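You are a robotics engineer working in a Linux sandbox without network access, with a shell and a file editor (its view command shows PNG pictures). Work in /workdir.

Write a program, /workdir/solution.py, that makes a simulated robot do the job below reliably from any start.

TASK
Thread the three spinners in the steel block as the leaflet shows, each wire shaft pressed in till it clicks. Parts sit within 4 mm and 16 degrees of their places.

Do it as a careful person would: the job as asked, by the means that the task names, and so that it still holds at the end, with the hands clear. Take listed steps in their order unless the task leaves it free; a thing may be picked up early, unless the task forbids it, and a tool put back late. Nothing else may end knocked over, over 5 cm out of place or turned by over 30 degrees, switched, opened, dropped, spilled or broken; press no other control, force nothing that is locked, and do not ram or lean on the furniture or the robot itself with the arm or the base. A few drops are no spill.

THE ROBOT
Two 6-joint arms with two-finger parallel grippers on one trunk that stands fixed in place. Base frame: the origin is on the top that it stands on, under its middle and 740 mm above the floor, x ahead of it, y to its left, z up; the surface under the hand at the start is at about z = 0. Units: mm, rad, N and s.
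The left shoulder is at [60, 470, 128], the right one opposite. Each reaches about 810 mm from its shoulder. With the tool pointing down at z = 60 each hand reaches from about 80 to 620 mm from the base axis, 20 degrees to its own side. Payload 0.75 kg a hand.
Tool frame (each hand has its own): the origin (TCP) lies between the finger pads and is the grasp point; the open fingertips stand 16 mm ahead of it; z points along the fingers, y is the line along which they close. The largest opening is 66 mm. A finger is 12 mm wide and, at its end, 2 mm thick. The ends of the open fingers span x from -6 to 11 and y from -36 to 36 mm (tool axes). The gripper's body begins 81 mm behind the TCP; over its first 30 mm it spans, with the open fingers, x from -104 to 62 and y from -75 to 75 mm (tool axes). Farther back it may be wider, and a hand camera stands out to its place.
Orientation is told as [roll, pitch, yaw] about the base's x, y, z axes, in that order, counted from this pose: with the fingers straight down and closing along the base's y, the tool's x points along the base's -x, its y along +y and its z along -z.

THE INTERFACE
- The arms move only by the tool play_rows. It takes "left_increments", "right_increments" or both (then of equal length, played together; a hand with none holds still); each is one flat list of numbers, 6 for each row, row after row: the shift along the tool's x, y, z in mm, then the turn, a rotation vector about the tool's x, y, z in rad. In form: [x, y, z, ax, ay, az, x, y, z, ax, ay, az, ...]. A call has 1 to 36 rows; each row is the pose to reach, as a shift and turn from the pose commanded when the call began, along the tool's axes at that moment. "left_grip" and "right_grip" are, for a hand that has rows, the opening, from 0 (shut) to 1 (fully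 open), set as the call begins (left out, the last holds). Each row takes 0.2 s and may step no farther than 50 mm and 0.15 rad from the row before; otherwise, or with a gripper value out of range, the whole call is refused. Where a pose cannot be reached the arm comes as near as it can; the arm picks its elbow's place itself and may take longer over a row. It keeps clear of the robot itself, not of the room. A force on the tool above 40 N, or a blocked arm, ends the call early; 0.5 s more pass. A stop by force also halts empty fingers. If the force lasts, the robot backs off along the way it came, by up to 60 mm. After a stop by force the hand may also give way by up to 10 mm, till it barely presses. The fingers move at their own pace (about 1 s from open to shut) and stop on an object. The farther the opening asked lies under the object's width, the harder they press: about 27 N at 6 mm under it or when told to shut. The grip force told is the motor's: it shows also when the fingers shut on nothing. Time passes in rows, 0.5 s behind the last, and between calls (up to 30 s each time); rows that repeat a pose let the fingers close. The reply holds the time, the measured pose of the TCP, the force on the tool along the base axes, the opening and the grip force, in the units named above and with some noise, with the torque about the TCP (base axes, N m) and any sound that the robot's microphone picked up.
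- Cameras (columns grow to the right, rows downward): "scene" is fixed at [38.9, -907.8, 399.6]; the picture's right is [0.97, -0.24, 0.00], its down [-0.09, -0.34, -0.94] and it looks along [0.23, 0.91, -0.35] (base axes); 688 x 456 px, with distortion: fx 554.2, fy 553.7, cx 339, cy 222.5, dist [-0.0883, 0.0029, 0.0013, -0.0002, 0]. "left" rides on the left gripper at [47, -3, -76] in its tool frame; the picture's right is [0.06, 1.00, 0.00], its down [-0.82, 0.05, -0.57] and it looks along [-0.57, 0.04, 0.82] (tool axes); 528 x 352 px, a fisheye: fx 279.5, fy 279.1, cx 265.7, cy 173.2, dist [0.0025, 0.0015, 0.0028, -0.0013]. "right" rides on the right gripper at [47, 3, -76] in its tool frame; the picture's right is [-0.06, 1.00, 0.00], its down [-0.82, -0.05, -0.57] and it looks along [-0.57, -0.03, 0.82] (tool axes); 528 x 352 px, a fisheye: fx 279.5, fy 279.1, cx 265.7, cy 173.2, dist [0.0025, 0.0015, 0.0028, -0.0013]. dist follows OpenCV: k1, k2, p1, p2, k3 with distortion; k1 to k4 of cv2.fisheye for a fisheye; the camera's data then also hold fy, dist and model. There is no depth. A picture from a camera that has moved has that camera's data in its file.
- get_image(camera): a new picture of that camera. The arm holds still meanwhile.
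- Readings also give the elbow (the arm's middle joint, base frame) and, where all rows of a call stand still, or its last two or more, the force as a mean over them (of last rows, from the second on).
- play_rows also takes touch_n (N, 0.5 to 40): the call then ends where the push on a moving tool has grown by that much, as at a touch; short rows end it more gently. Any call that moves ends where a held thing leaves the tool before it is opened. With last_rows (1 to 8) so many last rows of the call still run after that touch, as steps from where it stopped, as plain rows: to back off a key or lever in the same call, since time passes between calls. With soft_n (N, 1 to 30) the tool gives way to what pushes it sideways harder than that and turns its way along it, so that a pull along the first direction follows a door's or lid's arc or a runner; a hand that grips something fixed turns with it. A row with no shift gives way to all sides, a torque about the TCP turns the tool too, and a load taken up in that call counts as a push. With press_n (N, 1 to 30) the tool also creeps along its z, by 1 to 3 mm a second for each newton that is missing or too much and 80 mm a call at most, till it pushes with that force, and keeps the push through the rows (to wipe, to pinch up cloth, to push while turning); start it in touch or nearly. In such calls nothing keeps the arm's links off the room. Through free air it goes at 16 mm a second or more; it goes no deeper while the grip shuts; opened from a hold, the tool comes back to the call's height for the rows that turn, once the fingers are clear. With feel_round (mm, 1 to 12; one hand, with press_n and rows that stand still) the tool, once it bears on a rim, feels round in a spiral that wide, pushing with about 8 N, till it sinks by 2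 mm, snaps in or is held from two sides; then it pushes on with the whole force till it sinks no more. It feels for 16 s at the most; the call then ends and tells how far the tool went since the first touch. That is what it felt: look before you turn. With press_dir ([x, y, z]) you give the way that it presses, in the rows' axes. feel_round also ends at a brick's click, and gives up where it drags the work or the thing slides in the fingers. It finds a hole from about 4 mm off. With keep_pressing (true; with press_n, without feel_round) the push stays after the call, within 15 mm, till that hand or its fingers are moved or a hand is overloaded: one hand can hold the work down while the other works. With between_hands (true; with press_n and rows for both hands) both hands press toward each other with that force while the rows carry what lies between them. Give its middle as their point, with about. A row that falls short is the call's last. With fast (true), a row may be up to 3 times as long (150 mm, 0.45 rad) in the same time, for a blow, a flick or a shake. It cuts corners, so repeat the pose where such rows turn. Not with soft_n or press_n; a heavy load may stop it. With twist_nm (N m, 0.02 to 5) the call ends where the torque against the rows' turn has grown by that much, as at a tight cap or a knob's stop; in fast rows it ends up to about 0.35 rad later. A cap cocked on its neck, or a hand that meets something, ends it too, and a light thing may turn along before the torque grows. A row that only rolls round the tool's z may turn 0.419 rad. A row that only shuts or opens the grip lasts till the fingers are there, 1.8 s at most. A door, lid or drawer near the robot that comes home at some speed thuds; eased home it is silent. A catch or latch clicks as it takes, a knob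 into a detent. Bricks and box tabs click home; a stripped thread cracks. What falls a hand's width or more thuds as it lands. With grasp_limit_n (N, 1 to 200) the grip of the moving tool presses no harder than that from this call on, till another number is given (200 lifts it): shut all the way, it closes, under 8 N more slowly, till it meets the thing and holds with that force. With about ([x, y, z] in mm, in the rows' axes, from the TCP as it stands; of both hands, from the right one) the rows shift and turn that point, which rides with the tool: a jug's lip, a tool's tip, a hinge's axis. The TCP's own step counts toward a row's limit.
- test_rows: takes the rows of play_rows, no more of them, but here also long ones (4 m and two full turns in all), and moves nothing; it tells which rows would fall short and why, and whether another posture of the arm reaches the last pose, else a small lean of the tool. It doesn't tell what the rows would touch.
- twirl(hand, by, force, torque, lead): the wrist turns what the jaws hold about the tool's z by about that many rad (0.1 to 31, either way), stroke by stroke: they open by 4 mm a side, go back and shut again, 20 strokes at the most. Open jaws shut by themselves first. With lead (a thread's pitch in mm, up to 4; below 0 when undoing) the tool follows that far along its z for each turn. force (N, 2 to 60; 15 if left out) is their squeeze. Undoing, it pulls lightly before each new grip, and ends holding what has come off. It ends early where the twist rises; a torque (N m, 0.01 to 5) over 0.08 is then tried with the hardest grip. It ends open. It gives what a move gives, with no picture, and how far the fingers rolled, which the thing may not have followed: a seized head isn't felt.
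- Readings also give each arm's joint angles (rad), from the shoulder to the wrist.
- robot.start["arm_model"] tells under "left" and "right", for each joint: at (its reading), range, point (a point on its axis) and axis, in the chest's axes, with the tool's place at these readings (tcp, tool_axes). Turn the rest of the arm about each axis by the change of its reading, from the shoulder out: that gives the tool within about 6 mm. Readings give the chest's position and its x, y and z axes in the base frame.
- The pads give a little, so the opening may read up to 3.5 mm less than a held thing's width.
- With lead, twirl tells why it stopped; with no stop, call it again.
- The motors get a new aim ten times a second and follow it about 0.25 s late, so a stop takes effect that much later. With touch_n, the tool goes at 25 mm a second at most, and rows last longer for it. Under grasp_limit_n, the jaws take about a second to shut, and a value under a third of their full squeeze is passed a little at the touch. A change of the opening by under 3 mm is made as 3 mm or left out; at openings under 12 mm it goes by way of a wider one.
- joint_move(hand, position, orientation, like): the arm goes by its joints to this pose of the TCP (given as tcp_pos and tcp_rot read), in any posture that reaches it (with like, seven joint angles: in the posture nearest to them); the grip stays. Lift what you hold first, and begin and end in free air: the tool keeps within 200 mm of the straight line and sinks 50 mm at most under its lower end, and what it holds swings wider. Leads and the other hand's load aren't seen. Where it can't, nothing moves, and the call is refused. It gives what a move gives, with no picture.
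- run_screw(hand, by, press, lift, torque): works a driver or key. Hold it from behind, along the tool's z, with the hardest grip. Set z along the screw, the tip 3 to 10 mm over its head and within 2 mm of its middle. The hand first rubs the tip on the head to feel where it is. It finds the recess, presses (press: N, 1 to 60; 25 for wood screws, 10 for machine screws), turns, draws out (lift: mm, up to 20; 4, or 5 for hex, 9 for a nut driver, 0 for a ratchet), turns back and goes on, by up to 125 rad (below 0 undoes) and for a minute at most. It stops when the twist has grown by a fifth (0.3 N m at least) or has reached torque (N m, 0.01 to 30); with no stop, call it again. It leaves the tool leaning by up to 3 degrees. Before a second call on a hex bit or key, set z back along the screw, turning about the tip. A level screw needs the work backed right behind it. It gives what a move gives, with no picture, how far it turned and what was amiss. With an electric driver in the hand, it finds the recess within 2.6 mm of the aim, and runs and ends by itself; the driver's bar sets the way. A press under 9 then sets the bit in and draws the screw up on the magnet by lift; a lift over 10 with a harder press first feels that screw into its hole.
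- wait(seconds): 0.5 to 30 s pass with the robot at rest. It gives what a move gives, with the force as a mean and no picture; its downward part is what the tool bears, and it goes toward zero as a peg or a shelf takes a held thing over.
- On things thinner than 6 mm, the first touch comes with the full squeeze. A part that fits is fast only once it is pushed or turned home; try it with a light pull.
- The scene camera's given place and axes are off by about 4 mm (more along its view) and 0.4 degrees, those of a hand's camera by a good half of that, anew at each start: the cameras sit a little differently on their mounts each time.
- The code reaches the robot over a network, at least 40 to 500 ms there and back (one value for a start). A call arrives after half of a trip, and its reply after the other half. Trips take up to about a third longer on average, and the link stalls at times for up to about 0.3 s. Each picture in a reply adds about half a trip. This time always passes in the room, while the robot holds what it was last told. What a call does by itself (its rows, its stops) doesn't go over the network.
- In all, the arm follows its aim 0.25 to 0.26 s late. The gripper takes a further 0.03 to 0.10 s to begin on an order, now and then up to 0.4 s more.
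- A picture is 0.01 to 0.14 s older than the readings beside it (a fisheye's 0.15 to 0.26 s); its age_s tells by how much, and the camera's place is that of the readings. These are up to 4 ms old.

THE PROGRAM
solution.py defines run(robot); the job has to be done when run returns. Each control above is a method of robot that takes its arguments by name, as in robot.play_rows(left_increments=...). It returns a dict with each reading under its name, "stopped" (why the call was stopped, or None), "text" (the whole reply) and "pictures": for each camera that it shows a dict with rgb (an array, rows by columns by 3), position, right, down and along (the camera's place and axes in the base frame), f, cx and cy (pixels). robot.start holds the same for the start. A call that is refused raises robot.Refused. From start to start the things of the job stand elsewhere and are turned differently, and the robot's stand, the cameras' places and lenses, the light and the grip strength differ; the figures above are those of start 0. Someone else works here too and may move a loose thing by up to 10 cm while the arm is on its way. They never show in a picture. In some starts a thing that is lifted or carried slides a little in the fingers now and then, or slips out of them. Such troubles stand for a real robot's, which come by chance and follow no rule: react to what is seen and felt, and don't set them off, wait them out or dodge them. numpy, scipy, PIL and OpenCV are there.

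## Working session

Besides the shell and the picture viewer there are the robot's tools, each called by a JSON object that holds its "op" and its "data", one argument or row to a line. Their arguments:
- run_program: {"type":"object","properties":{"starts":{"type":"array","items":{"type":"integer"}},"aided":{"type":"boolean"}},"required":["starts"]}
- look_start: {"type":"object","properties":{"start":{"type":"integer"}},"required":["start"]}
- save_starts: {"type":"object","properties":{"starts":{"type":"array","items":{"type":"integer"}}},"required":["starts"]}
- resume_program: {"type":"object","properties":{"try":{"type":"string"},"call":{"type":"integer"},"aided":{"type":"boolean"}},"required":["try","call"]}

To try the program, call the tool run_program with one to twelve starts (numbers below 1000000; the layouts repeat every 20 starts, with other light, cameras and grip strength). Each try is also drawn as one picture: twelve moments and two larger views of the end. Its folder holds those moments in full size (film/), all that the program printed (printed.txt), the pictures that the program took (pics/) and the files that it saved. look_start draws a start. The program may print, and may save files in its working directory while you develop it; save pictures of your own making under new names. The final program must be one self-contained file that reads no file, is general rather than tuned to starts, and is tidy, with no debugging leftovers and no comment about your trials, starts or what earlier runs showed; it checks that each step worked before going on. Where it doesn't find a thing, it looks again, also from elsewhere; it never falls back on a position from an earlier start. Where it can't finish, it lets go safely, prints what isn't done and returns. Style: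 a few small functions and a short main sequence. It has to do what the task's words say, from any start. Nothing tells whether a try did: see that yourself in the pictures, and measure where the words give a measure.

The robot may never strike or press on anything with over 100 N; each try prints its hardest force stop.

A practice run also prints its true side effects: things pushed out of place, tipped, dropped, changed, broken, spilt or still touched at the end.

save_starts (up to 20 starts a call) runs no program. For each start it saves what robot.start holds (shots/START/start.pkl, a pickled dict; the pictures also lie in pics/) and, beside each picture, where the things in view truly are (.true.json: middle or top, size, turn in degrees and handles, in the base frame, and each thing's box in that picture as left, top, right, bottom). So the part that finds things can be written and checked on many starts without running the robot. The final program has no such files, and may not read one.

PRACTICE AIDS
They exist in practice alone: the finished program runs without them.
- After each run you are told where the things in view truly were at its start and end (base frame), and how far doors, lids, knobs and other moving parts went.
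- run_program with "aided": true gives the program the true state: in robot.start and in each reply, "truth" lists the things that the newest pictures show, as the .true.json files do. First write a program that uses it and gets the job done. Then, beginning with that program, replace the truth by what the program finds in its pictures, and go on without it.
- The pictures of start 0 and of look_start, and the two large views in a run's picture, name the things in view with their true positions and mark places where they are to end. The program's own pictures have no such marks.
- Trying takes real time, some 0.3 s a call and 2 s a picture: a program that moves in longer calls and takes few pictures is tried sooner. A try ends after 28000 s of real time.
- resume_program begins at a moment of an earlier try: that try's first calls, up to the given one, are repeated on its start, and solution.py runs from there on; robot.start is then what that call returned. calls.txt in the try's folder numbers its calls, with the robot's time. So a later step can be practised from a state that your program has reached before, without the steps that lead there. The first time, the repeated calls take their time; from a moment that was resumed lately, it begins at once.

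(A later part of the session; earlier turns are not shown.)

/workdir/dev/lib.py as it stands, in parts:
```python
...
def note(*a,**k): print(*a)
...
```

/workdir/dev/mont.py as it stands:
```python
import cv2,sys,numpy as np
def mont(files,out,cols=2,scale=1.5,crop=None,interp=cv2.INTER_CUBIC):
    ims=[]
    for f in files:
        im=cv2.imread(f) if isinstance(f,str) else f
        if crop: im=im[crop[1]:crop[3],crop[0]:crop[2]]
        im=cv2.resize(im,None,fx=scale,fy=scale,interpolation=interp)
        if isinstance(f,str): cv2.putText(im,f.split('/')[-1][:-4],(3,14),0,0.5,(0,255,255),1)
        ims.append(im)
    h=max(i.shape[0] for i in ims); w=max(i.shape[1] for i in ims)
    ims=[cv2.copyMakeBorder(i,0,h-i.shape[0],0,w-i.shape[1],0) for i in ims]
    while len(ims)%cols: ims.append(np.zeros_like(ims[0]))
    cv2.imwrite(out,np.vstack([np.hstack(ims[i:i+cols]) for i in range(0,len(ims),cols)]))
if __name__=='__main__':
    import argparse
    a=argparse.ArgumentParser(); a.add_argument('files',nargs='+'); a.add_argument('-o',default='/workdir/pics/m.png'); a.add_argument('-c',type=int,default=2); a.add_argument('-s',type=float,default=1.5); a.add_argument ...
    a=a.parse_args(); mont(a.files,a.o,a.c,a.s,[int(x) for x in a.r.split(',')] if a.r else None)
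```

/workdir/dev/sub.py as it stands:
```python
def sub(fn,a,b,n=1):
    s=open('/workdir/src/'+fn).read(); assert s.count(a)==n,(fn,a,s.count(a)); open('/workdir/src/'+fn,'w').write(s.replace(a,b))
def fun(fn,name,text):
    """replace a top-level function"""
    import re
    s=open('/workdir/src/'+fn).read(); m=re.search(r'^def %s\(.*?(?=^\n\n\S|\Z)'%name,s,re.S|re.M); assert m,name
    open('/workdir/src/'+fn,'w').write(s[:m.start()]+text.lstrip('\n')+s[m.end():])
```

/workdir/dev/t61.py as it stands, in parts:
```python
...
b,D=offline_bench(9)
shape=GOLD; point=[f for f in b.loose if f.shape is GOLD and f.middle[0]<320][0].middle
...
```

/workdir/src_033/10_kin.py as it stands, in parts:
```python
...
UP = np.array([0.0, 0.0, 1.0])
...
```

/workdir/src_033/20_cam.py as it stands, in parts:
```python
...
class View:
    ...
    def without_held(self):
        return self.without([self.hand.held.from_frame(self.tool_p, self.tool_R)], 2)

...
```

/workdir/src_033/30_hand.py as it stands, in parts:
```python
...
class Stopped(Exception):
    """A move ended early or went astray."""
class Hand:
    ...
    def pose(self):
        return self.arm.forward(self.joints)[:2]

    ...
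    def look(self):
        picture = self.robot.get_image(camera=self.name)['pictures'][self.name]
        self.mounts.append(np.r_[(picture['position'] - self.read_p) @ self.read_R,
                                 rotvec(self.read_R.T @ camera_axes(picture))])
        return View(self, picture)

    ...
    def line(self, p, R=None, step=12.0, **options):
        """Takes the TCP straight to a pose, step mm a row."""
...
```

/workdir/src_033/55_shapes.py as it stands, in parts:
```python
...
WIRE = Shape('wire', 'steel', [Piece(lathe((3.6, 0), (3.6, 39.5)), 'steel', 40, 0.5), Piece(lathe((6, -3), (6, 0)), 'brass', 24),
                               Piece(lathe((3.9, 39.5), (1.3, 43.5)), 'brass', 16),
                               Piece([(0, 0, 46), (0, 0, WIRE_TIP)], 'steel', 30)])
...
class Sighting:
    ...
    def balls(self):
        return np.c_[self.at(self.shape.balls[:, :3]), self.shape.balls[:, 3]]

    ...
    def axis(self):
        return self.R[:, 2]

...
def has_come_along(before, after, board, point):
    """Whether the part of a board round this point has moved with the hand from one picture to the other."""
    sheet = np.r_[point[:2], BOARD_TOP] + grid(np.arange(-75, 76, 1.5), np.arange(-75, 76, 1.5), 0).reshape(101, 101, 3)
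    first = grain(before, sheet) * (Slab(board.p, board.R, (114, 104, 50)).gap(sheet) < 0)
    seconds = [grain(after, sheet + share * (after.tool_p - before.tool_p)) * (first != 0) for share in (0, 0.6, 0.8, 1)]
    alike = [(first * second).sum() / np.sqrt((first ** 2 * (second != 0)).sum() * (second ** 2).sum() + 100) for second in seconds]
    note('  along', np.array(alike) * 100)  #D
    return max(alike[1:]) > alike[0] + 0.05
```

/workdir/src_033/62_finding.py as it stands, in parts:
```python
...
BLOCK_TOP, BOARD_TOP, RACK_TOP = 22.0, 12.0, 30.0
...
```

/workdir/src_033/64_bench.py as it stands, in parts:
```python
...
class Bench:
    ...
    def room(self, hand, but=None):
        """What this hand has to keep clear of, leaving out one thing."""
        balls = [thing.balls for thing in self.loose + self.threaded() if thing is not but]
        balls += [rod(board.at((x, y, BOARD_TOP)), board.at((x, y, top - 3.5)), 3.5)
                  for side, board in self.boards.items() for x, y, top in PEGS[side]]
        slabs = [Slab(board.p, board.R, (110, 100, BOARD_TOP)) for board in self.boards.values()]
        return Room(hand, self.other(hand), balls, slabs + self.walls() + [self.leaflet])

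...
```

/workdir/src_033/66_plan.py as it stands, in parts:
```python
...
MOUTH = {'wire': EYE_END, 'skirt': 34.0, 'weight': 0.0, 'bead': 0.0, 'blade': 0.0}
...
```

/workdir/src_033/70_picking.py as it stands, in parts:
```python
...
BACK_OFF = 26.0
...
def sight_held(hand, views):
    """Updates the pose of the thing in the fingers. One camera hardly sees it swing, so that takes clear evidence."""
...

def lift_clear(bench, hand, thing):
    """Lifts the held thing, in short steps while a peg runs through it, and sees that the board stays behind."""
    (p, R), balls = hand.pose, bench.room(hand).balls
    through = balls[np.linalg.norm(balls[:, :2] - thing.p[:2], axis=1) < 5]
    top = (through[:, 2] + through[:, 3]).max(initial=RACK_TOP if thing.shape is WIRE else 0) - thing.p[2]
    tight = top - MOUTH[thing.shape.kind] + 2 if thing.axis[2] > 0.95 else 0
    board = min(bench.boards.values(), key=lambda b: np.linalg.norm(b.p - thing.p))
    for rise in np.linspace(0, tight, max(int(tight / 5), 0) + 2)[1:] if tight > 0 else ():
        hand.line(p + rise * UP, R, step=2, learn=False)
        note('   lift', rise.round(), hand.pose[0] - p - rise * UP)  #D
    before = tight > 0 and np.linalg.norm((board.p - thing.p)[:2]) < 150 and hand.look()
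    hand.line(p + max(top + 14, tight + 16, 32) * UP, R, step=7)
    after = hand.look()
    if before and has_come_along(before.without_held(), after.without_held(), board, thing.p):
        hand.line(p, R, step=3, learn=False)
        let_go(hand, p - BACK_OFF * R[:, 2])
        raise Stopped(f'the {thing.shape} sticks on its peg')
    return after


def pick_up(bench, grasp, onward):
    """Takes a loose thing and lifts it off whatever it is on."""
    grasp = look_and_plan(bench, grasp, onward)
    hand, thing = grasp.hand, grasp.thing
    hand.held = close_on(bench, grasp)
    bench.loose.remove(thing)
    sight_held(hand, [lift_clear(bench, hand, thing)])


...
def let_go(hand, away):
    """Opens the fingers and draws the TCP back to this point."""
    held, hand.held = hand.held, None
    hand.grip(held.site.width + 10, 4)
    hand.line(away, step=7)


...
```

```bash
cd /workdir && cat src/72_threading.py; cat dev/lib.py; cat dev/m9.py
```

```text
# ---------------------------------------------------------------- threading

JOINT_STIFFNESS = np.array([60.0, 200, 400, 20, 135, 10]) * 1e3
# Where to try, ahead of and beside the place that the pictures give; each round begins with new pictures.
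SEARCH = [[(0, 0), (-1.4, 0), (1.4, 0)], [(0, 0), (-2.7, 0), (2.7, 0)], [(0.7, 1.5), (-0.7, -1.5), (-4, 0), (4, 0)],
          [(0, 0), (-1.4, 1.3), (1.4, -1.3), (-2.7, -1), (2.7, 1)]]


def plan_descent(bench, hand, colour):
    """The held thing's axes on the way down at this station, and how far above its seat to let go."""
    cost, heading, above = best_descent(bench, bench.room(hand), colour, hand.held)
    note('  descent cost %.1f heading %.0f above %.0f' % (cost, np.degrees(heading_error(bench, heading)), above))  #D
    if np.isinf(cost):
        raise Stopped(f'no way to bring the {hand.held.shape} down as it is held')
    return about(2, heading), above


def find_hole(bench, colour, views):
    """Updates the block's place from close pictures of one hole; tells whether they show it."""
    guess = Sighting(Shape('hole', colour, marks(colour, STATIONS[colour])), bench.block.p, bench.block.R)
    seen = fit(guess, views, (3.0, 3.0, 0.7), (1e-3, 1e-3, 0.02), CLOSE_BLURS)
    note('  target match %.2f' % seen.match, 'moved', seen.middle - guess.middle, 'spread', seen.spread[:3], fits=[(seen, views)])  #D
    found = seen.match > 0.2 and seen.spread[:2].max() < 1.0
    if found:
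        bench.block = upright(Sighting(BLOCK, seen.p, seen.R), seen.p[2])
    return found


def find_tip(bench, colour, views, bare):
    """Updates a wire's place from close pictures of its bare end; tells whether they show it."""
    shift, count = find_line(views, bare[0], bare[-1], 2.2 if len(bench.stacks[colour]) == 1 else 1.5)
    note('  target match %.2f' % (count / 10), 'moved', shift, fits=[(Sighting(Shape('tip', colour, [Piece(bare[[0, -1]], 'steel', 30)]), shift, np.eye(3)), views)])  #D
    for thing in bench.stacks[colour] if count > 1 else ():
        thing.p = thing.p + shift
    return count > 1


def take_aim(bench, hand, colour, axes):
    """Looks at the station from several sides, and updates its place and that of the thing in the fingers."""
    room, shape, entry, views = bench.room(hand), hand.held.shape, entry_of(bench, colour), []
    p, R = hand.held.tool_pose(entry + (12 - min(MOUTH[shape.kind], 0)) * UP, axes)
    bare = min(entry[2] - seat_of(bench, colour)[2] - 2, 50)
    points = entry + (lathe((4.8, 0))[::6] if shape is WIRE else np.linspace(-bare * UP, 0, 6))
    for count in (2 if shape is WIRE else 3, 2, 2):
        views += room.pictures_from(viewpoints_beside(room, points, p, R, views, count))
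        sight_held(hand, views[-count:])
        past = [view.without_held() for view in views]
        if find_hole(bench, colour, past) if shape is WIRE else find_tip(bench, colour, past, points):
            return
    raise Stopped(f'the {colour} station is not where it was')


def is_caught(hand):
    """Feels whether the held thing is kept from moving sideways, as by a wire that runs through it."""
    (p, R), ends = hand.pose, []
    for side in (5, -5):
        hand.line(p + side * R[:, 1], R, step=2.5, learn=False, hold=2)
        ends.append((hand.pose[0] - p) @ R[:, 1])
    hand.line(p + np.mean(ends) * R[:, 1], R, step=2.5, learn=False, hold=2)
    note('   apart', np.r_[ends[0] - ends[1], np.mean(ends)], hand.pose[0] - p)  #D
    return ends[0] - ends[1] < 7.4


def enter(hand, mouth, axes):
    """Lowers the mouth of the held thing through this point; tells whether it went in, and rises again if not."""
    p, R = hand.held.tool_pose(mouth - MOUTH[hand.held.shape.kind] * UP, axes)
    hand.home_in(p + 2.5 * UP, R, UP, (8, 3.5, 0), 0.7)
    note('  hover', hand.pose[0] - p)  #D
    for depth in (2, 5.5, 9.5):
        hand.line(p - depth * UP, R, step=1.6, learn=False)
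        note('   depth', depth, hand.pose[0] - p + depth * UP)  #D
        if hand.pose[0][2] > p[2] - depth + 4:
            break
    else:
        if hand.held.shape is WIRE or is_caught(hand):
            return True
    hand.line(p + 14 * UP, R, step=4, learn=False)
    return False


def search(bench, hand, colour):
    """Gets the held thing started on its wire, or a wire in its hole; tells how far above its seat to let go."""
    mouth = MOUTH[hand.held.shape.kind]
    for tries in SEARCH:
        take_aim(bench, hand, colour, plan_descent(bench, hand, colour)[0])
        (axes, above), anchor = plan_descent(bench, hand, colour), hand.held.anchor
        p, R = hand.held.tool_pose(entry_of(bench, colour) + (max(18, 14 + mouth) - mouth) * UP, axes)
        bench.room(hand).travel(hand.arm.inverse(p + 6 * (mouth > 0) * UP, R))
        if mouth > 0:
            hand.home_in(p, R, UP, (4, 0), 2.0)
        for ahead, aside in tries:
            if enter(hand, entry_of(bench, colour) + ahead * unit(np.cross(R[:, 1], UP)) + aside * R[:, 1], axes):
                return above
            sight_held(hand, [hand.look()])
            if hand.held.anchor is not anchor:
                break
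        hand.line(p + 6 * UP, R, step=7)
    raise Stopped(f'the {hand.held.shape} does not go in')


def press_home(hand):
    """Pushes straight down, ever harder, till the wire clicks; the joints are loaded in step so that the hand stays put."""
    rest, (p, R), idle = hand.aim, hand.pose, hand.force
    per_newton, drift = -hand.arm.jacobian(hand.joints)[2] / JOINT_STIFFNESS, np.zeros(6)
    for push in range(4, 50, 3):
        aim = rest + push * per_newton + drift
        hand.send([(hand.aim + aim) / 2, aim, aim])
        note('   push', push, hand.pose[0] - p, np.degrees(rotvec(hand.pose[1] @ R.T)), 'F', hand.force - idle, 'raw %.0f' % np.linalg.norm(hand.force), hand.clicked)  #D
        if hand.clicked or np.linalg.norm(hand.force) > 35:
            break
        drift += 0.8 * np.nan_to_num(hand.arm.inverse(np.r_[p[:2], hand.pose[0][2]], R) - hand.joints)
    hand.send(np.linspace(hand.aim, hand.q + hand.lag.mean(0), 4)[1:])


def put_on(bench, hand, colour):
    """Brings the held thing onto its wire, or a wire into its hole, lowers it to its seat and lets go."""
    shape, hand.clicked = hand.held.shape, False
    above = search(bench, hand, colour)
    start, R = hand.pose
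    p = start + (seat_of(bench, colour)[2] + above - hand.held.from_frame(start, R).p[2]) * UP
    try:
        hand.line(p + 3 * UP if start[2] > p[2] + 6 else start, R, step=7, learn=False)
        hand.line(p, R, step=2, learn=False)
        note('  seated', hand.pose[0] - p, hand.opening)  #D
        if shape is WIRE:
            press_home(hand)
    finally:
        let_go(hand, hand.pose[0] - BACK_OFF * R[:, 2] if shape is WIRE else start + 28 * UP)


def on_station(bench, hand, colour, shape, seat, but=None, lenient=True):
    """Looks for a shape at a station, on this seat or anywhere above it; from more sides while in doubt."""
    views, top = [], seat[2] if shape is WIRE else entry_of(bench, colour)[2] - MOUTH[shape.kind]
    turns = about(2, np.radians(np.arange(0, 360, 30 if shape.kind == 'blade' else 360)) - heading_error(bench, 0.0))
    for share, highest in zip(LENIENCE if lenient else (1.2, 1.1), (seat[2], top, top)):
        heights, room = np.arange(seat[2], highest + 5, 6), bench.room(hand)
        spot = Sighting(shape, seat + min(heights.mean() - seat[2], 15) * UP, turns[0])
        room.balls = np.vstack([room.balls, rod(spot.p, np.r_[seat[:2], top + 5], 6)] + [Sighting(shape, seat, R).balls[::3] for R in turns])
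        for q in viewpoints_beside(room, few(spot.balls), *side_view(room, spot, views), views):
            clear = room.room_at(hand.joints[None], hand.opening)[0] > 10
            views += (room if clear else bench.room(hand)).pictures_from([q])
        seen = find_on_wire(shape, seat, heights, bench.unhidden(views, spot.middle, but))
        note('  on station score %.2f match %.2f' % (seen.score, seen.match), 'off', seen.p - seat, 'tilt %.1f' % np.degrees(np.arccos(min(seen.axis[2], 1))), 'heading %.1f' % np.degrees(heading_error(bench, seen.heading)), fits=[(seen, views)])  #D
        if seen.score > share * shape.sure_score and np.linalg.norm((seen.p - seat)[:2]) < 4:
            return seen
    return None


# ---------------------------------------------------------------- turning the blades

HEADING_TOLERANCE = np.radians(6.0)


def best_arc(bench, room, thing, held):
    """The postures that turn a held blade about its wire toward its heading, as far as there is room, and what is left."""
    arm, error, arcs = room.hand.arm, heading_error(bench, thing.heading), []
    for angle in (-error, np.sign(error) * 2 * np.pi - error):
        turns = np.linspace(0, angle, int(abs(angle) / 0.09) + 2)
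        p, R = held.tool_pose(thing.p, about(2, turns) @ thing.R)
        q, back = arm.inverse(p, R), arm.inverse(p - BACK_OFF * R[..., 2], R)
        free = arm.allows(q, 0.06) & arm.allows(back, 0.06) & (abs(np.diff(q, axis=0, prepend=q[:1])).max(1) < 0.4)
        count = free.cumprod().sum()
        cost = arm.strain(q[:count]) + np.maximum(*(room_cost(room, at[:count], held.site.width + 8, -1.0) for at in (q, back)))
        count = max((cost < 9).cumprod().sum(), 1)
        arcs.append((q[:count], abs(angle - turns[count - 1]) + 0.05 * abs(angle)))
        if count == len(turns):
            break
    return min(arcs, key=lambda arc: arc[1])


def turn_blade(bench, colour, thing):
    """Grips a threaded blade, turns it toward the heading that the leaflet shows, lets go and looks at it."""
    def onward(hand):
        room = bench.room(hand, but=thing)
        return lambda held: 5 * best_arc(bench, room, thing, held)[1]

    grasp = best_grasp(bench, [thing], onward)
    note(' turn', grasp, 'by %.0f' % -np.degrees(heading_error(bench, thing.heading)))  #D
    if grasp is None:
        raise Stopped(f'no way to grasp the {thing.shape}')
    hand = grasp.hand
    grasp = look_and_plan(bench, grasp, onward(hand))
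    hand.held = close_on(bench, grasp)
    try:
        hand.follow(best_arc(bench, bench.room(hand, but=thing), thing, hand.held)[0], learn=False)
        thing.R = hand.held.from_frame(*hand.pose).R
        note('  turned to %.0f' % np.degrees(heading_error(bench, thing.heading)))  #D
    finally:
        let_go(hand, hand.pose[0] - BACK_OFF * hand.pose[1][:, 2])
    sight_blade(bench, hand, colour, thing)


def sight_blade(bench, hand, colour, thing):
    seen = on_station(bench, hand, colour, thing.shape, seat_of(bench, colour, bench.stacks[colour].index(thing)), but=thing)
    if seen is None:
        raise Stopped(f'the {thing.shape} is not on the {colour} wire')
    thing.p, thing.R = seen.p, seen.R
    park(bench, hand)
import sys,glob,pickle,json,time
for f in sorted(glob.glob('/workdir/src/[0-8]*.py')): exec(compile(open(f).read(),f,'exec'),globals())
np.set_printoptions(precision=2,suppress=True,linewidth=220,sign=' ')
sys.path.insert(0,'/workdir/dev')
from mont import mont
def virt(v,X,mm,px=300,up=UP,img=None):
    """virtual pinhole crop centred on X, mm wide at X"""
    d=np.linalg.norm(X-v.p); z=(X-v.p)/d; x=np.cross(z,up)
    if np.linalg.norm(x)<0.15: x=v.R[:,0]-z*(v.R[:,0]@z)
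    x=unit(x); y=np.cross(z,x)
    g=(np.arange(px)-(px-1)/2)*mm/px; G=X+g[None,:,None]*x+g[:,None,None]*y
    u=v.pixels(G).astype(np.float32)
    im=cv2.remap(v.rgb if img is None else img,u[...,0],u[...,1],cv2.INTER_CUBIC)[...,::-1].copy()
    def pr(P):
        r=np.asarray(P,float)-v.p; r=r*(d/(r@z))[...,None]+v.p-X
        return np.stack([r@x,r@y],-1)*px/mm+(px-1)/2
    return im,pr
def ortho(v,centre,mm,res,z,yaw=0):
    g=(np.arange(int(mm/res))-(int(mm/res)-1)/2)*res; R=about(2,yaw)
    G=np.r_[centre[:2],z]-g[:,None,None]*R[:,0]-g[None,:,None]*R[:,1]
    u=v.pixels(G).astype(np.float32); return cv2.remap(v.rgb,u[...,0],u[...,1],cv2.INTER_CUBIC)[...,::-1].copy()
class FakeHand:
    def __init__(s,side,pic): s.side=side; s.arm=Arm(side); s.as_read=Arm(side); s.lens=Lens(pic); s.errors=np.zeros(12); s.mounts=[]; s.name='right' if side>0 else 'left'
    def mount(s):
        m=np.mean(s.mounts,0); R=turn(m[3:]); return m[:3]+R@s.errors[6:9],R@turn(s.errors[9:])
def load_old(run,errors=None):
    P=pickle.load(open(run+'/D.pkl','rb'))[0]; H={}; V=[]
    for p in P:
        s=1 if p['side']=='right' else -1
        h=H.setdefault(s,FakeHand(s,p['pic'])); h.q=p['q0']; h.opening=p['opening']
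        h.mounts.append(np.r_[p['R'].T@(p['pic']['position']-p['p']),rotvec(p['R'].T@camera_axes(p['pic']))])
        v=View(h,p['pic']); v.tag=p['tag']; v.truth=p['truth']; V.append(v)
    if errors is not None:
        H[-1].errors,H[1].errors=np.array(errors[0]),np.array(errors[1])
    for v in V: v.locate()
    return V,H
PIC0=dict(f=279.5,fy=279.1,cx=265.7,cy=173.2,dist=[0.0025,0.0015,0.0028,-0.0013])
def load(run,relocate=True):
    D=pickle.load(open(f'/workdir/runs/{run}/D.pkl','rb')); H={}; V=[]
    for s in D['errors']: H[s]=FakeHand(s,PIC0); H[s].errors=D['errors'][s]; H[s].mounts=D['mounts'][s]; H[s].arm.__dict__.update(D.get('arms',{}).get(s,{}))
    for d in D['shots']:
        v=View.__new__(View); v.__dict__.update(d); v.hand=H[d['side']]; v.lens=v.hand.lens; v.even=v.clear=None
        if relocate: v.locate()
        V.append(v)
    for s in H:
        H[s].grey=D['grey'][s] if 'grey' in D else table_grey([v for v in V if v.hand.side==s and v.tag=='survey']) if V[0].tag=='survey' else np.array({-1:[111.,107,101],1:[122.,120,115]}[s])
    return V,H,D
def draw(v,fs,X=None,mm=80,px=260,label=None):
    if not isinstance(fs,(list,tuple)): fs=[fs]
    im,pr=virt(v,fs[0].middle if X is None else X,mm,px,img=v.balanced())
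    for f in fs:
        sp,nr,w=outline(f.shape,((v.p-f.p)@f.R)[None])
        for u,ww in zip(pr(f.at(sp[0])),w[0]):
            if ww>0 and abs(u).max()<5000: cv2.circle(im,(int(u[0]*16),int(u[1]*16)),12,(255,255,0),-1,cv2.LINE_AA,4)
    if label: cv2.putText(im,label,(2,11),0,0.4,(0,255,255),1)
    return im
def seeing(V,X,n=8,margin=3):
    c=[v for v in V if np.isinf(v.to_fingers(unit(X-v.p)[None],margin))[0] and (abs(v.pixels(X)-[264,176])<[250,162]).all()]
    return sorted(c,key=lambda v:np.linalg.norm(v.p-X))[:n]
def vray(v,X,mm,px,uv,up=UP):
    X=np.asarray(X,float); d=np.linalg.norm(X-v.p); z=(X-v.p)/d; x=np.cross(z,up)
    if np.linalg.norm(x)<0.15: x=v.R[:,0]-z*(v.R[:,0]@z)
    x=unit(x); y=np.cross(z,x); g=(np.array(uv,float)-(px-1)/2)*mm/px
    return unit(X+g[0]*x+g[1]*y-v.p)
def tri(L):
    o=np.array([v.p for v,r in L]); r=np.array([r for v,r in L]); X=crossing(o,r)
    return X,np.linalg.norm(np.cross(X-o,r),axis=1)
def offline_bench(s,redo=False):
    V,H,D=load('026_start%d'%s); hands=(H[-1],H[1]); b=Bench(hands); b.leaflet=find_leaflet(D['spots'])
    fn='/workdir/dev/bench%d.pkl'%s
    if redo or not os.path.exists(fn):
        b.take_stock(V); pickle.dump(([(x.p,x.R) for x in (b.boards[-1],b.boards[1],b.block)],[(str(x.shape),x.p,x.R) for x in b.loose]),open(fn,'wb'))
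    F,L=pickle.load(open(fn,'rb')); b.views=V; b.boards={-1:Sighting(BOARD,*F[0]),1:Sighting(BOARD,*F[1])}; b.block=Sighting(BLOCK,*F[2]); b.loose=[Sighting(SHAPES[n],p,R) for n,p,R in L]
    b.level()
    for h in hands: h.joints=parked(h); h.opening=66
    return b,D
import os
SHAPES={str(x):x for st in STEPS for x in st.values()}
def load2(run):
    D=pickle.load(open(f'/workdir/runs/{run}/D.pkl','rb')); files=[f for f in sorted(glob.glob(f'/workdir/runs/{run}/pics/*.png'),key=lambda f:int(os.path.basename(f).split('_')[0])) if not os.path.basename(f).startswith('000_')]
    files=files[len(files)-len(D['shots']):]; H={}
    for s,d in D['last']['hands'].items():
        h=H[s]=FakeHand(s,PIC0); h.errors,h.mounts,h.grey=d['errors'],d['mounts'],d['grey']; h.lens.__dict__.update(d['lens']); h.arm.__dict__.update(d['arm'])
    def view(n,pose=None):
        d=D['shots'][n]; v=View.__new__(View); v.__dict__.update(d); v.hand=H[d['side']]; v.lens=v.hand.lens; v.even=v.clear=None; v.rgb=cv2.imread(files[n])[...,::-1]; v.number=n; v.locate(); v.uncovered()
        if pose: v.p,v.R,v.tool_p,v.tool_R=pose
        return v
    def fitted(k):
        f=D['fits'][k]; kind,colour=f['shape'].split()
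        shape=Shape('hole',colour,marks(colour,STATIONS[colour])) if kind=='hole' else Shape('tip',colour,[Piece(f['points'],'steel',30)]) if kind=='tip' else SHAPES[colour+' '+kind]
        s=Sighting(shape,f['p'],f['R']); s.score=f['score']; return s,[view(v[0],v[1:]) for v in f['views']]
    D['view'],D['fitted'],D['H']=view,fitted,H
    return D
def bench_of(D,S=None,t=None):
    S=S or D['last']; H=D['H']; b=Bench((H[-1],H[1])); SH=dict(SHAPES); SH.update({str(BOARD):BOARD,str(BLOCK):BLOCK}); g=lambda x:Sighting(SH.get(x[0],BLOCK),x[1],x[2])
    b.stacks={c:[g(x) for x in s] for c,s in S['stacks'].items()}; b.loose=[g(x) for x in S['loose']]; b.boards={s:g(x) for s,x in S['boards'].items()}; b.block=g(S['block']); b.leaflet=Slab(**S['leaflet'])
    for s,h in H.items():
        l=[l for l in D['log'] if l['side']==s and l['t']<=(t or S['t'])+.01][-1]; h.joints=l['q']+h.errors[:6]; h.opening=l['op']; h.held=None; h.pose=h.arm.forward(h.joints)[:2]
    return b
def note(*a,**k): print(*a)
def truth_of(s):
    T={}
    for f in glob.glob(f'/workdir/shots/{s%20}/pics/*.true.json'):
        d=json.load(open(f)); d=d if isinstance(d,list) else d.get('things',d)
        for t in d:
            if 'centre' in t: T[tuple(t['centre'])]=t
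    return list(T.values())
def resurvey(run):
    """the first survey of a run, with the present code"""
    D=load2(run); b=bench_of(D,D['points'][0]); b.loose=[]; b.block=None; b.stacks={c:[] for c in STATIONS}
    b.take_stock([D['view'](n) for n in range(28)]); return b,D

_get_ready, _add_part, _align, _run, BENCH, TURNS = get_ready, add_part, align_blades, run, [], {}
def get_ready(bench):
    BENCH.append(bench)
    if not resumed(bench.hands[0].robot, bench): _get_ready(bench)
def add_part(bench, colour, shape):
    TURNS[colour] = TURNS.get(colour, 0) + 1
    if len(bench.stacks[colour]) < TURNS[colour]:
        checkpoint(bench); note('=====', colour, shape, 'cpu %.0f calls %d' % (time.process_time(), NOW[1])); _add_part(bench, colour, shape)
def align_blades(bench, colour, **k):
    checkpoint(bench); note('===== align', colour, k); _align(bench, colour, **k)
def run(robot):
    try: _run(robot)
    except Exception: note(traceback.format_exc()); print(traceback.format_exc()[-600:])
    finally: dump(BENCH[0])
```

```bash
cd /workdir && for r in runs/034_start*; do echo $r; grep -B7 "  along" $r/log.txt | grep -E "along|replanned|lift" | awk '/replanned/{g=$0} /lift/{l=l" "$NF} /along/{print substr(g,1,90) " |" l " |" $0; l=""}' | cut -c1-200; done 2>/dev/null | head -120
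```

```text
runs/034_start122
  162   replanned left steel wire at [389.9 362.6  33.4] tilt 0 cost 2.0 w8 op20 lean 45 s | -0.8] -1.0] -1.4] -1.1] |  184   along [53.0 27.8 24.7 10.8]
  251   replanned left steel wire at [389.0 300.2  33.7] tilt 0 cost 2.0 w8 op20 lean 45 s | 0.1] -0.8] -0.7] -0.1] |  273   along [31.2 10.7 22.8 13.0]
  338   replanned left steel wire at [386.2 237.7  32.8] tilt 0 cost 2.0 w8 op20 lean 45 s | -2.2] -1.8] -2.2] -1.4] |  365   along [49.5 32.3 33.1 24.1]
 1060   replanned right black bead at [ 197.0 -225.7   19.8] tilt 0 cost 0.4 w13 op26 lean | 1.1] 0.3] 1.6] | 1081   along [77.6 17.1  1.4 -6.5]
 1145   replanned right yellow bead at [ 212.7 -316.3   19.4] tilt 0 cost 0.3 w13 op26 lea | 0.0] -0.5] 0.2] | 1177   along [82.8 12.1  1.3  0.0]
 1253   replanned right white bead at [ 156.8 -303.0   19.4] tilt 0 cost 0.3 w13 op26 lean | 0.0] -0.1] 0.2] | 1284   along [67.1 12.8  7.4 12.3]
 1808   replanned right purple bead at [ 149.5 -258.4   19.3] tilt 0 cost 0.8 w13 op26 lea | 2.9] 1.9] 3.5] | 1829   along [86.4 12.5 -3.1  7.0]
 1905   replanned right white bead at [ 165.1 -349.1   19.4] tilt 0 cost 0.5 w13 op26 lean | 0.8] 1.5] 0.9] | 1926   along [81.9 22.0 15.3 13.4]
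 2000   replanned right red bead at [ 142.9 -212.4   19.2] tilt 0 cost 0.9 w13 op26 lean 3 | -1.3] 0.2] -0.1] | 2031   along [ 82.5 -10.1   8.3   8.1]
 2251   replanned right red bead at [ 206.9 -271.0   19.7] tilt 0 cost 0.3 w13 op26 lean 4 | 0.6] 0.3] 0.7] | 2275   along [79.3  9.2  4.9 -2.9]
runs/034_start124
  151   replanned left steel wire at [434.7 312.0  34.5] tilt 0 cost 2.0 w8 op20 lean 45 s | 0.1] -1.3] -0.5] |  172   along [43.4 31.5 19.4 14.8]
  241   replanned left steel wire at [431.6 249.8  34.1] tilt 0 cost 2.0 w8 op20 lean 45 s | 0.6] 1.0] 0.9] |  260   along [34.9 14.9 17.3  2.0]
  324   replanned left steel wire at [428.4 187.9  34.2] tilt 0 cost 2.0 w8 op20 lean 45 s | -3.1] -4.3] -6.2] |  344   along [57.6  7.7 -0.4 -4.6]
  990   replanned right white bead at [ 190.7 -325.0   20.3] tilt 0 cost 0.2 w13 op26 lean | 0.6] 0.8] 0.8] | 1010   along [89.5 33.1 18.2  3.6]
 1070   replanned right yellow bead at [ 244.5 -340.3   19.9] tilt 0 cost 0.8 w13 op26 lea | 1.1] 2.1] 1.8] | 1089   along [91.2 45.4 39.7 29.4]
 1161   replanned right black bead at [ 233.0 -248.1   20.1] tilt 0 cost 0.3 w13 op26 lean | 0.2] 0.4] 1.4] | 1183   along [78.3  8.0  3.4  8.3]
 1246   replanned right purple bead at [ 184.3 -278.0   19.9] tilt 0 cost 0.7 w13 op26 lea | 1.5] 2.1] 2.5] | 1265   along [85.7 23.3 17.2 10.7]
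runs/034_start125
runs/034_start130
  154   replanned left steel wire at [450.5 362.1  34.3] tilt 0 cost 2.0 w8 op20 lean 45 s | -0.9] -0.5] 0.1] |  173   along [48.6 35.9 23.0  8.7]
  232   replanned left steel wire at [452.6 299.2  33.9] tilt 0 cost 2.0 w8 op20 lean 45 s | -0.7] -3.5] -1.4] -0.6] |  253   along [71.1 21.9 17.9 14.6]
  315   replanned left steel wire at [454.1 236.3  33.0] tilt 0 cost 2.5 w8 op20 lean 45 s | -2.8] -3.4] -6.2] -4.5] |  337   along [75.9 20.5 22.8 14.3]
 1039   replanned right white bead at [ 271.6 -252.7   20.8] tilt 0 cost 0.2 w13 op26 lean | -0.5] -0.4] 0.4] | 1060   along [73.6 10.0 -5.2 -2.8]
 1124   replanned right yellow bead at [ 325.3 -274.3   19.6] tilt 0 cost 0.4 w13 op26 lea | -1.2] 0.2] -0.9] | 1144   along [73.5 17.3  8.2 11.1]
 1208   replanned right black bead at [ 322.6 -181.4   20.2] tilt 0 cost 4.6 w13 op26 lean | 1.5] -0.0] -1.3] | 1227   along [70.4 25.2 15.9 11.4]
 1288   replanned right purple bead at [ 270.7 -206.0   19.7] tilt 0 cost 0.3 w13 op26 lea | 0.0] 1.0] 1.2] | 1308   along [79.3  3.1 -2.3  7.1]
runs/034_start132
  157   replanned left steel wire at [340.7 356.4  33.9] tilt 0 cost 2.0 w8 op20 lean 45 s | -1.6] -3.8] -1.2] -2.4] |  179   along [49.2 19.2 30.6 28.2]
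  246   replanned left steel wire at [341.7 294.0  33.8] tilt 0 cost 2.0 w8 op20 lean 45 s | -1.7] -2.2] -2.3] -2.6] |  268   along [44.8 13.1 26.0 11.8]
  339   replanned left steel wire at [341.8 231.3  33.5] tilt 0 cost 2.0 w8 op20 lean 45 s | -3.0] -3.2] -3.3] -3.8] |  361   along [65.0 24.6 22.9 27.5]
 1101   replanned right white bead at [ 218.7 -252.1   19.8] tilt 0 cost 0.2 w13 op26 lean | -0.6] -1.8] -1.2] | 1121   along [91.8 36.8 26.8 15.2]
 1188   replanned right yellow bead at [ 269.9 -276.5   20.5] tilt 0 cost 0.2 w13 op26 lea | 0.1] 0.2] -0.1] | 1214   along [74.4 15.9  7.0  1.1]
 1301   replanned right black bead at [ 272.8 -184.6   20.7] tilt 0 cost 0.4 w13 op26 lean | 1.1] 1.6] 0.9] | 1324   along [81.7 16.0  1.9 -7.7]
 1392   replanned right purple bead at [ 219.6 -206.7   19.9] tilt 0 cost 0.7 w13 op26 lea | 0.5] 1.3] 0.7] | 1421   along [74.2  4.6 -4.5  1.3]
runs/034_start134
  160   replanned left steel wire at [470.7 190.3  34.5] tilt 0 cost 2.0 w8 op20 lean 45 s | -2.4] -2.8] -4.6] |  188   along [57.4 17.2 14.0  7.9]
  256   replanned left steel wire at [475.2 313.6  34.0] tilt 0 cost 2.0 w8 op20 lean 45 s | -2.3] -1.4] -1.9] 1.5] |  279   along [62.1 29.6 33.1 25.0]
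  345   replanned left steel wire at [474.5 250.1  33.9] tilt 0 cost 2.0 w8 op20 lean 45 s | -1.9] -1.1] -1.1] 0.0] |  371   along [80.4 50.9 43.6 39.5]
 1051   replanned right white bead at [ 221.5 -245.8   19.6] tilt 0 cost 0.3 w13 op26 lean | 0.2] -0.3] 0.5] | 1072   along [81.8 40.0 27.8 18.3]
 1135   replanned right yellow bead at [ 258.3 -290.0   19.9] tilt 0 cost 0.2 w13 op26 lea | -0.7] -0.0] -0.3] | 1157   along [78.7 13.7 11.6  7.5]
 1229   replanned right black bead at [ 299.1 -208.0   20.2] tilt 0 cost 0.2 w13 op26 lean | -0.9] 0.7] -0.5] | 1250   along [85.5 23.8 12.4  2.0]
 1330   replanned right purple bead at [ 243.2 -205.1   20.0] tilt 0 cost 0.4 w13 op26 lea | -0.5] -0.4] -0.2] | 1352   along [78.6 17.6  4.8  0.3]
 1880   replanned right red bead at [ 263.3 -164.0   20.2] tilt 0 cost 0.2 w13 op26 lean 2 | -0.3] -1.0] 0.2] | 1901   along [82.0 26.9  4.6  2.0]
 1967   replanned right white bead at [ 201.2 -286.4   19.4] tilt 0 cost 0.2 w13 op26 lean | 1.1] 2.7] 2.9] | 1988   along [86.6 32.1 17.2  4.2]
 2066   replanned right red bead at [ 280.1 -247.7   20.3] tilt 0 cost 0.2 w13 op26 lean 2 | -0.0] -0.2] -1.6] | 2094   along [83.4  3.6  8.0  0.5]
runs/034_start135
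  152   replanned left steel wire at [435.9 203.2  33.9] tilt 0 cost 2.0 w8 op20 lean 45 s | -1.2] -0.6] -0.2] 2.1] |  176   along [61.9 20.9 13.0  6.4]
  259   replanned left steel wire at [432.8 324.8  33.2] tilt 0 cost 2.0 w8 op20 lean 45 s | 0.8] 0.8] 1.9] 1.4] |  288   along [75.8 17.9  5.9 -0.2]
  349   replanned left steel wire at [432.8 262.8  34.1] tilt 0 cost 2.0 w8 op20 lean 45 s | -2.1] -0.9] -0.0] |  368   along [47.7  6.2 12.2  1.3]
  440   replanned left purple skirt at [354.7 259.5  19.0] tilt 0 cost 1.3 w15 op28 lean 6 | 0.0] -0.4] -0.5] -0.2] |  462   along [  0.0 -21.2  26.1  19.3]
  440   replanned left purple skirt at [354.7 259.5  19.0] tilt 0 cost 1.3 w15 op28 lean 6 | -0.8] 1.5] -0.1] -0.1] 0.6] |  651   along [ 0.0 -1.9 13.3 11.4]
  440   replanned left purple skirt at [354.7 259.5  19.0] tilt 0 cost 1.3 w15 op28 lean 6 | 1.1] -0.0] 1.1] -0.2] 0.7] |  842   along [ 0.0  0.3 15.5 11.8]
  440   replanned left purple skirt at [354.7 259.5  19.0] tilt 0 cost 1.3 w15 op28 lean 6 | -0.4] -0.4] 0.7] -0.3] -1.7] | 1034   along [  0.0 -19.7  20.5  14.3]
  440   replanned left purple skirt at [354.7 259.5  19.0] tilt 0 cost 1.3 w15 op28 lean 6 | -1.4] -2.5] -1.6] -1.7] -1.4] | 1221   along [  0.0 -15.0  20.2  12.0]
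runs/034_start136
  160   replanned left steel wire at [459.9 289.7  34.4] tilt 0 cost 2.0 w8 op20 lean 45 s | -1.5] -2.7] -0.1] |  181   along [55.1 26.1 31.9 22.5]
  268   replanned left steel wire at [460.8 225.5  34.0] tilt 0 cost 2.0 w8 op20 lean 45 s | -1.1] -0.3] -2.6] -1.2] |  290   along [32.5 18.1 15.8  3.5]
  390   replanned left steel wire at [462.8 164.8  34.6] tilt 0 cost 2.3 w8 op20 lean 45 s | -1.6] -0.4] -0.6] |  410   along [74.0 14.6 13.9  7.5]
  577   replanned left green skirt at [383.1 167.9  18.1] tilt 1 cost 0.4 w15 op28 lean 40 | 1.2] 0.8] 2.0] 0.7] |  608   along [86.3 -5.1 11.6  5.1]
  808   replanned left brass weight at [305.9 169.3  17.1] tilt 0 cost 1.7 w14 op27 lean 5 | -3.6] -4.2] -4.3] -1.9] |  842   along [13.3 14.4 40.7 35.5]
 1011   replanned left brass weight at [302.4 168.0  17.3] tilt 0 cost 2.0 w14 op27 lean 5 | -3.3] -3.9] -5.0] -3.9] | 1041   along [ 0.6 -1.4 14.4 41.8]
 1204   replanned left brass weight at [301.7 167.7  17.3] tilt 0 cost 1.7 w14 op27 lean 5 | -4.3] -6.8] -6.2] -6.1] | 1239   along [ 1.4 16.2  7.3 40.8]
 1407   replanned left brass weight at [300.4 164.2  17.9] tilt 0 cost 2.1 w14 op27 lean 5 | -4.4] -6.9] -7.4] -7.6] | 1432   along [-4.7 -2.5 14.6 40.2]
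 1599   replanned left brass weight at [300.3 164.6  17.2] tilt 0 cost 1.8 w14 op27 lean 5 | -3.8] -5.5] -4.9] -5.6] | 1627   along [-3.5 11.7 39.5 37.9]
runs/034_start138
  175   replanned left steel wire at [424.0 304.6  33.1] tilt 0 cost 2.0 w8 op20 lean 45 s | -1.7] -1.4] -0.7] -0.9] |  200   along [57.6 19.9 24.6 17.1]
  264   replanned left steel wire at [413.5 242.5  33.7] tilt 0 cost 2.0 w8 op20 lean 45 s | -0.8] -1.7] -0.9] -1.5] |  297   along [61.3 25.4 24.2 21.1]
  370   replanned left steel wire at [401.6 183.3  34.3] tilt 0 cost 2.1 w8 op20 lean 45 s | -0.5] -2.2] -1.9] |  404   along [65.6 21.4 19.2 14.9]
 1178   replanned right black bead at [ 324.3 -237.7   19.8] tilt 0 cost 0.2 w13 op26 lean | -1.6] -1.1] -0.4] | 1206   along [79.5  6.8 11.2  7.5]
 1279   replanned right yellow bead at [ 312.7 -329.9   20.0] tilt 0 cost 0.5 w13 op26 lea | -0.1] -0.0] -0.5] | 1302   along [66.6 20.8 12.7  3.0]
 1380   replanned right white bead at [ 263.5 -300.3   20.4] tilt 1 cost 1.7 w13 op26 lean | 0.8] 0.0] 0.5] | 1414   along [83.2 29.3 22.6  7.2]
 1831   replanned right purple bead at [ 269.6 -254.4   19.7] tilt 0 cost 1.3 w13 op26 lea | -0.0] -1.1] -0.7] | 1858   along [75.2  7.8  1.3 -9.7]
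 1926   replanned right white bead at [ 257.6 -346.5   19.8] tilt 0 cost 0.3 w13 op26 lean | -0.5] -0.6] -1.1] | 1961   along [90.8 35.1 21.4 -0.2]
 2060   replanned right red bead at [ 318.2 -283.5   20.4] tilt 0 cost 0.3 w13 op26 lean 2 | 1.5] 0.8] 2.2] | 2083   along [75.3 19.9 10.8  4.5]
 2503   replanned right red bead at [ 275.2 -208.6   19.9] tilt 0 cost 0.5 w13 op26 lean 4 | -0.8] -0.5] -0.9] | 2537   along [ 82.9  -3.3 -10.1 -11.1]
runs/034_start139
  165   replanned left steel wire at [390.6 306.5  34.4] tilt 0 cost 2.0 w8 op20 lean 45 s | 1.5] 1.4] 1.8] |  189   along [44.6 28.6 28.0 11.7]
  285   replanned left steel wire at [387.5 244.1  34.3] tilt 0 cost 2.0 w8 op20 lean 45 s | -0.6] -0.8] -0.8] |  306   along [20.8 25.1 18.3  1.0]
  370   replanned left steel wire at [382.8 180.9  33.6] tilt 0 cost 2.1 w8 op20 lean 45 s | 0.4] -0.4] -0.7] 1.3] |  396   along [47.9 10.7 24.7 22.5]
 1027   replanned left brass weight at [ 275.7 -125.5    1.8] tilt 0 cost 1.4 w14 op27 lea | -0.2] | 1045   along [63.1 42.7 31.1 -3.3]
 1114   replanned left brass weight at [302.5 357.7   0.5] tilt 0 cost 2.3 w14 op27 lean 2 | 2.6] | 1132   along [ 0.0 24.9 23.6 34.6]
 1301   replanned left brass weight at [302.6 357.1   0.3] tilt 0 cost 2.5 w14 op27 lean 1 | 'lift_clear'] -0.6] | 1326   along [73.0 10.4 18.2 17.7]
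 1489   replanned right black bead at [ 268.3 -220.6   20.0] tilt 0 cost 0.5 w13 op26 lean | -2.5] -2.4] -2.2] | 1512   along [89.2 41.4 19.8  3.0]
 1586   replanned right yellow bead at [ 266.2 -312.9   20.2] tilt 0 cost 0.2 w13 op26 lea | 1.3] 2.0] 2.2] | 1611   along [77.3 16.9  9.1  1.3]
 1685   replanned right white bead at [ 214.3 -334.6   21.2] tilt 0 cost 0.3 w13 op26 lean | -0.0] -0.1] -0.0] | 1708   along [75.6 28.8 20.9  9.8]
 2036   replanned right purple bead at [ 215.3 -242.5   19.7] tilt 0 cost 0.4 w13 op26 lea | -1.2] -1.2] -1.3] | 2058   along [79.6 10.2  8.9  5.8]
 2158   replanned right white bead at [ 213.6 -290.8   20.4] tilt 0 cost 0.2 w13 op26 lean | 1.0] 1.7] 1.6] | 2179   along [86.5 30.4 20.7 17.6]
 2251   replanned right red bead at [ 215.0 -198.4   19.6] tilt 0 cost 1.0 w13 op26 lean 2 | -1.7] -1.0] -1.5] | 2276   along [82.8 33.6 30.3 25.6]
 3125   replanned right red bead at [ 266.2 -268.4   20.1] tilt 0 cost 0.4 w13 op26 lean 3 | 0.6] 0.2] 0.6] | 3153   along [79.3 10.9  7.1  6.1]
```

```bash
cd /workdir && python3 - <<'E'
import sys; sys.path.insert(0,'dev')
from sub import *
fun('src/70_picking.py','lift_clear','''def lift_clear(bench, hand, thing):
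    """Lifts the held thing, in short steps while a peg runs through it, and sees that the board stays behind."""
    (p, R), balls = hand.pose, bench.room(hand).balls
    through = balls[np.linalg.norm(balls[:, :2] - thing.p[:2], axis=1) < 5]
    top = (through[:, 2] + through[:, 3]).max(initial=RACK_TOP if thing.shape is WIRE else 0) - thing.p[2]
    tight = top - MOUTH[thing.shape.kind] + 2
    board = min(bench.boards.values(), key=lambda b: np.linalg.norm(b.p - thing.p))
    if thing.axis[2] > 0.95 and tight > 5 and np.linalg.norm((board.p - thing.p)[:2]) < 150:
        for rise in np.linspace(0, tight, int(tight / 5) + 2)[1:]:
            hand.line(p + rise * UP, R, step=2, learn=False)
            note('   lift', rise.round(), hand.pose[0] - p - rise * UP)  #D
        before = hand.look().without_held()
        hand.line(p + (tight + 16) * UP, R, step=7)
        if has_come_along(before, hand.look().without_held(), board, thing.p):
            hand.line(p, R, step=3, learn=False)
            return False
    hand.line(p + max(top + 14, tight + 16, 32) * UP, R, step=7)
    return True
''')
sub('src/70_picking.py','''    sight_held(hand, [lift_clear(bench, hand, thing)])
''','''    if not lift_clear(bench, hand, thing):
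        let_go(hand, grasp.p - BACK_OFF * grasp.R[:, 2])
        raise Stopped(f'the {thing.shape} sticks on its peg')
    sight_held(hand, [hand.look()])
''')
sub('src/55_shapes.py','''    return max(alike[1:]) > alike[0] + 0.05''','''    return seconds[0].any() and max(alike[1:]) > max(alike[0], 0.15) + 0.12''')
E
cat dev/sub.py; cat dev/dry.py; ls runs | grep -E "^03[24]"
```

```text
def sub(fn,a,b,n=1):
    s=open('/workdir/src/'+fn).read(); assert s.count(a)==n,(fn,a,s.count(a)); open('/workdir/src/'+fn,'w').write(s.replace(a,b))
def fun(fn,name,text):
    """replace a top-level function"""
    import re
    s=open('/workdir/src/'+fn).read(); m=re.search(r'^def %s\(.*?(?=^\n\n\S|\Z)'%name,s,re.S|re.M); assert m,name
    open('/workdir/src/'+fn,'w').write(s[:m.start()]+text.lstrip('\n')+s[m.end():])
"""kinematic dry run of the whole job on surveyed layouts: python3 dry.py 0 1 2 (log in /tmp/dry/log.txt)"""
import os; os.environ['OPENBLAS_NUM_THREADS']='1'
import sys,os,pickle,time,traceback,numpy as np
os.makedirs('/tmp/dry%s'%sys.argv[1],exist_ok=True); os.chdir('/tmp/dry%s'%sys.argv[1])
sys.path.insert(0,'/workdir/dev')
import lib, fake
S=fake.S
def ffit(g,views,*a,**k):
    s=S['Sighting'](g.shape,g.p,g.R); s.match=s.score=.5; s.spread=np.full(6,.1); return s
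S['fit']=ffit; S['best_fit']=lambda gs,views,**k: ffit(gs[len(gs)//2-1 if len(gs)==10 and gs[-1] is None else 0],views)
S['View'].balanced=lambda s:None; S['View'].without=lambda s,h,m=0:s; S['has_come_along']=lambda *a:False; S['identify']=lambda sh,p,v:None; S['View'].uncovered=lambda s:None
S['Hand'].learn_lag=lambda *a:None; S['find_line']=lambda *a:(np.zeros(3),2); S['is_caught']=lambda h:True
_c=S['close_on']
def close_on(b,g): g.hand.robot.width=g.site.width-1; return _c(b,g)
S['close_on']=close_on
def press(h): h.clicked=True
S['press_home']=press
CUR=[None]*4; _a=S['add_part']; TRUE={}
def add_part(b,c,sh): CUR[:]='%s@%s'%(sh,c),c,sh,len(b.stacks[c]); TRUE.pop(c,0) if sh.kind=='blade' else 0; _a(b,c,sh)
S['add_part']=add_part
_l=S['let_go']; LAST=[None]
def let_go(h,away): LAST[0]=h.held.from_frame(*h.pose); _l(h,away)
S['let_go']=let_go
_o=S['on_station']
def on_station(b,h,c,sh,seat,*a,**k):
    s=_o(b,h,c,sh,seat,*a,**k)
    if sh.kind=='blade' and LAST[0].shape is sh: s.R=S['about'](2,LAST[0].heading)
    LAST[0]=S['Sighting'](S['WIRE'],s.p,s.R)
    return s
S['on_station']=on_station
class R2(fake.Robot):
    def play_rows(s,**k):
        for n in s.q:
            if k.get(n+'_grip')==0: k[n+'_grip']=s.width/66
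        return super().play_rows(**k)
for s in map(int,sys.argv[1:]):
    ob,D=lib.offline_bench(s); st=S['state_of']
    r=R2({h.name:lib.parked(h)-h.errors[:6] for h in ob.hands}); hands=S['Hand'](r,'left'),S['Hand'](r,'right'); b=S['Bench'](hands)
    for h,o in zip(ob.hands,hands): h.lag=np.zeros((2,6)); h.aim=o.q; h.lens=o.lens
    S['restore'](b,st(ob)); t=time.time(); S['note']('######## layout',s); out=[]
    for h in hands: h.mounts=[np.median(h.mounts,0)]*2000
    def retries(b,action):
        try: action(False)
        except S['Stopped'] as e:
            tb=traceback.extract_tb(e.__traceback__); out.append('%s: %s %s'%(CUR[0],e,[f.name for f in tb[2:]])); S['note'](traceback.format_exc())
            colour,sh,k=CUR[1:]
            if len(b.stacks[colour])<=k:
                if not any(h.held for h in hands) and sum(x.shape is sh for x in b.loose+b.threaded())==sum(x is sh for st_ in S['STEPS'] for x in st_.values()): b.loose.remove([x for x in b.loose if x.shape is sh][0])
                b.stacks[colour].append(S['Sighting'](sh,S['seat_of'](b,colour),S['about'](2,-S['heading_error'](b,0.))))
            for h in hands: h.held=None; r.q[h.name]=S['parked'](h)-h.errors[:6]
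            for h in hands: h.read(r.reply()); h.aim=h.q
    S['with_retries']=retries; S['TURNS'].clear()
    S['thread_spinners'](b)
    print(s,'%.0fs calls %d pics %d t %.0f'%(time.time()-t,r.calls,r.pics,r.t),*out,sep='\n   ' if out else ' ',flush=True)
032_start1
032_start10
032_start12
032_start13
032_start14
032_start15
032_start16
032_start17
032_start18
032_start19
032_start2
032_start6
034_start122
034_start124
034_start125
034_start130
034_start132
034_start134
034_start135
034_start136
034_start138
034_start139Traceback (most recent call last):
  File "<stdin>", line 3, in <module>
  File "/workdir/dev/sub.py", line 6, in fun
    s=open('/workdir/src/'+fn).read(); m=re.search(r'^def %s\(.*?(?=^\n\n\S|\Z)'%name,s,re.S|re.M); assert m,name
      ~~~~^^^^^^^^^^^^^^^^^^^^
FileNotFoundError: [Errno 2] No such file or directory: '/workdir/src/src/70_picking.py'
```

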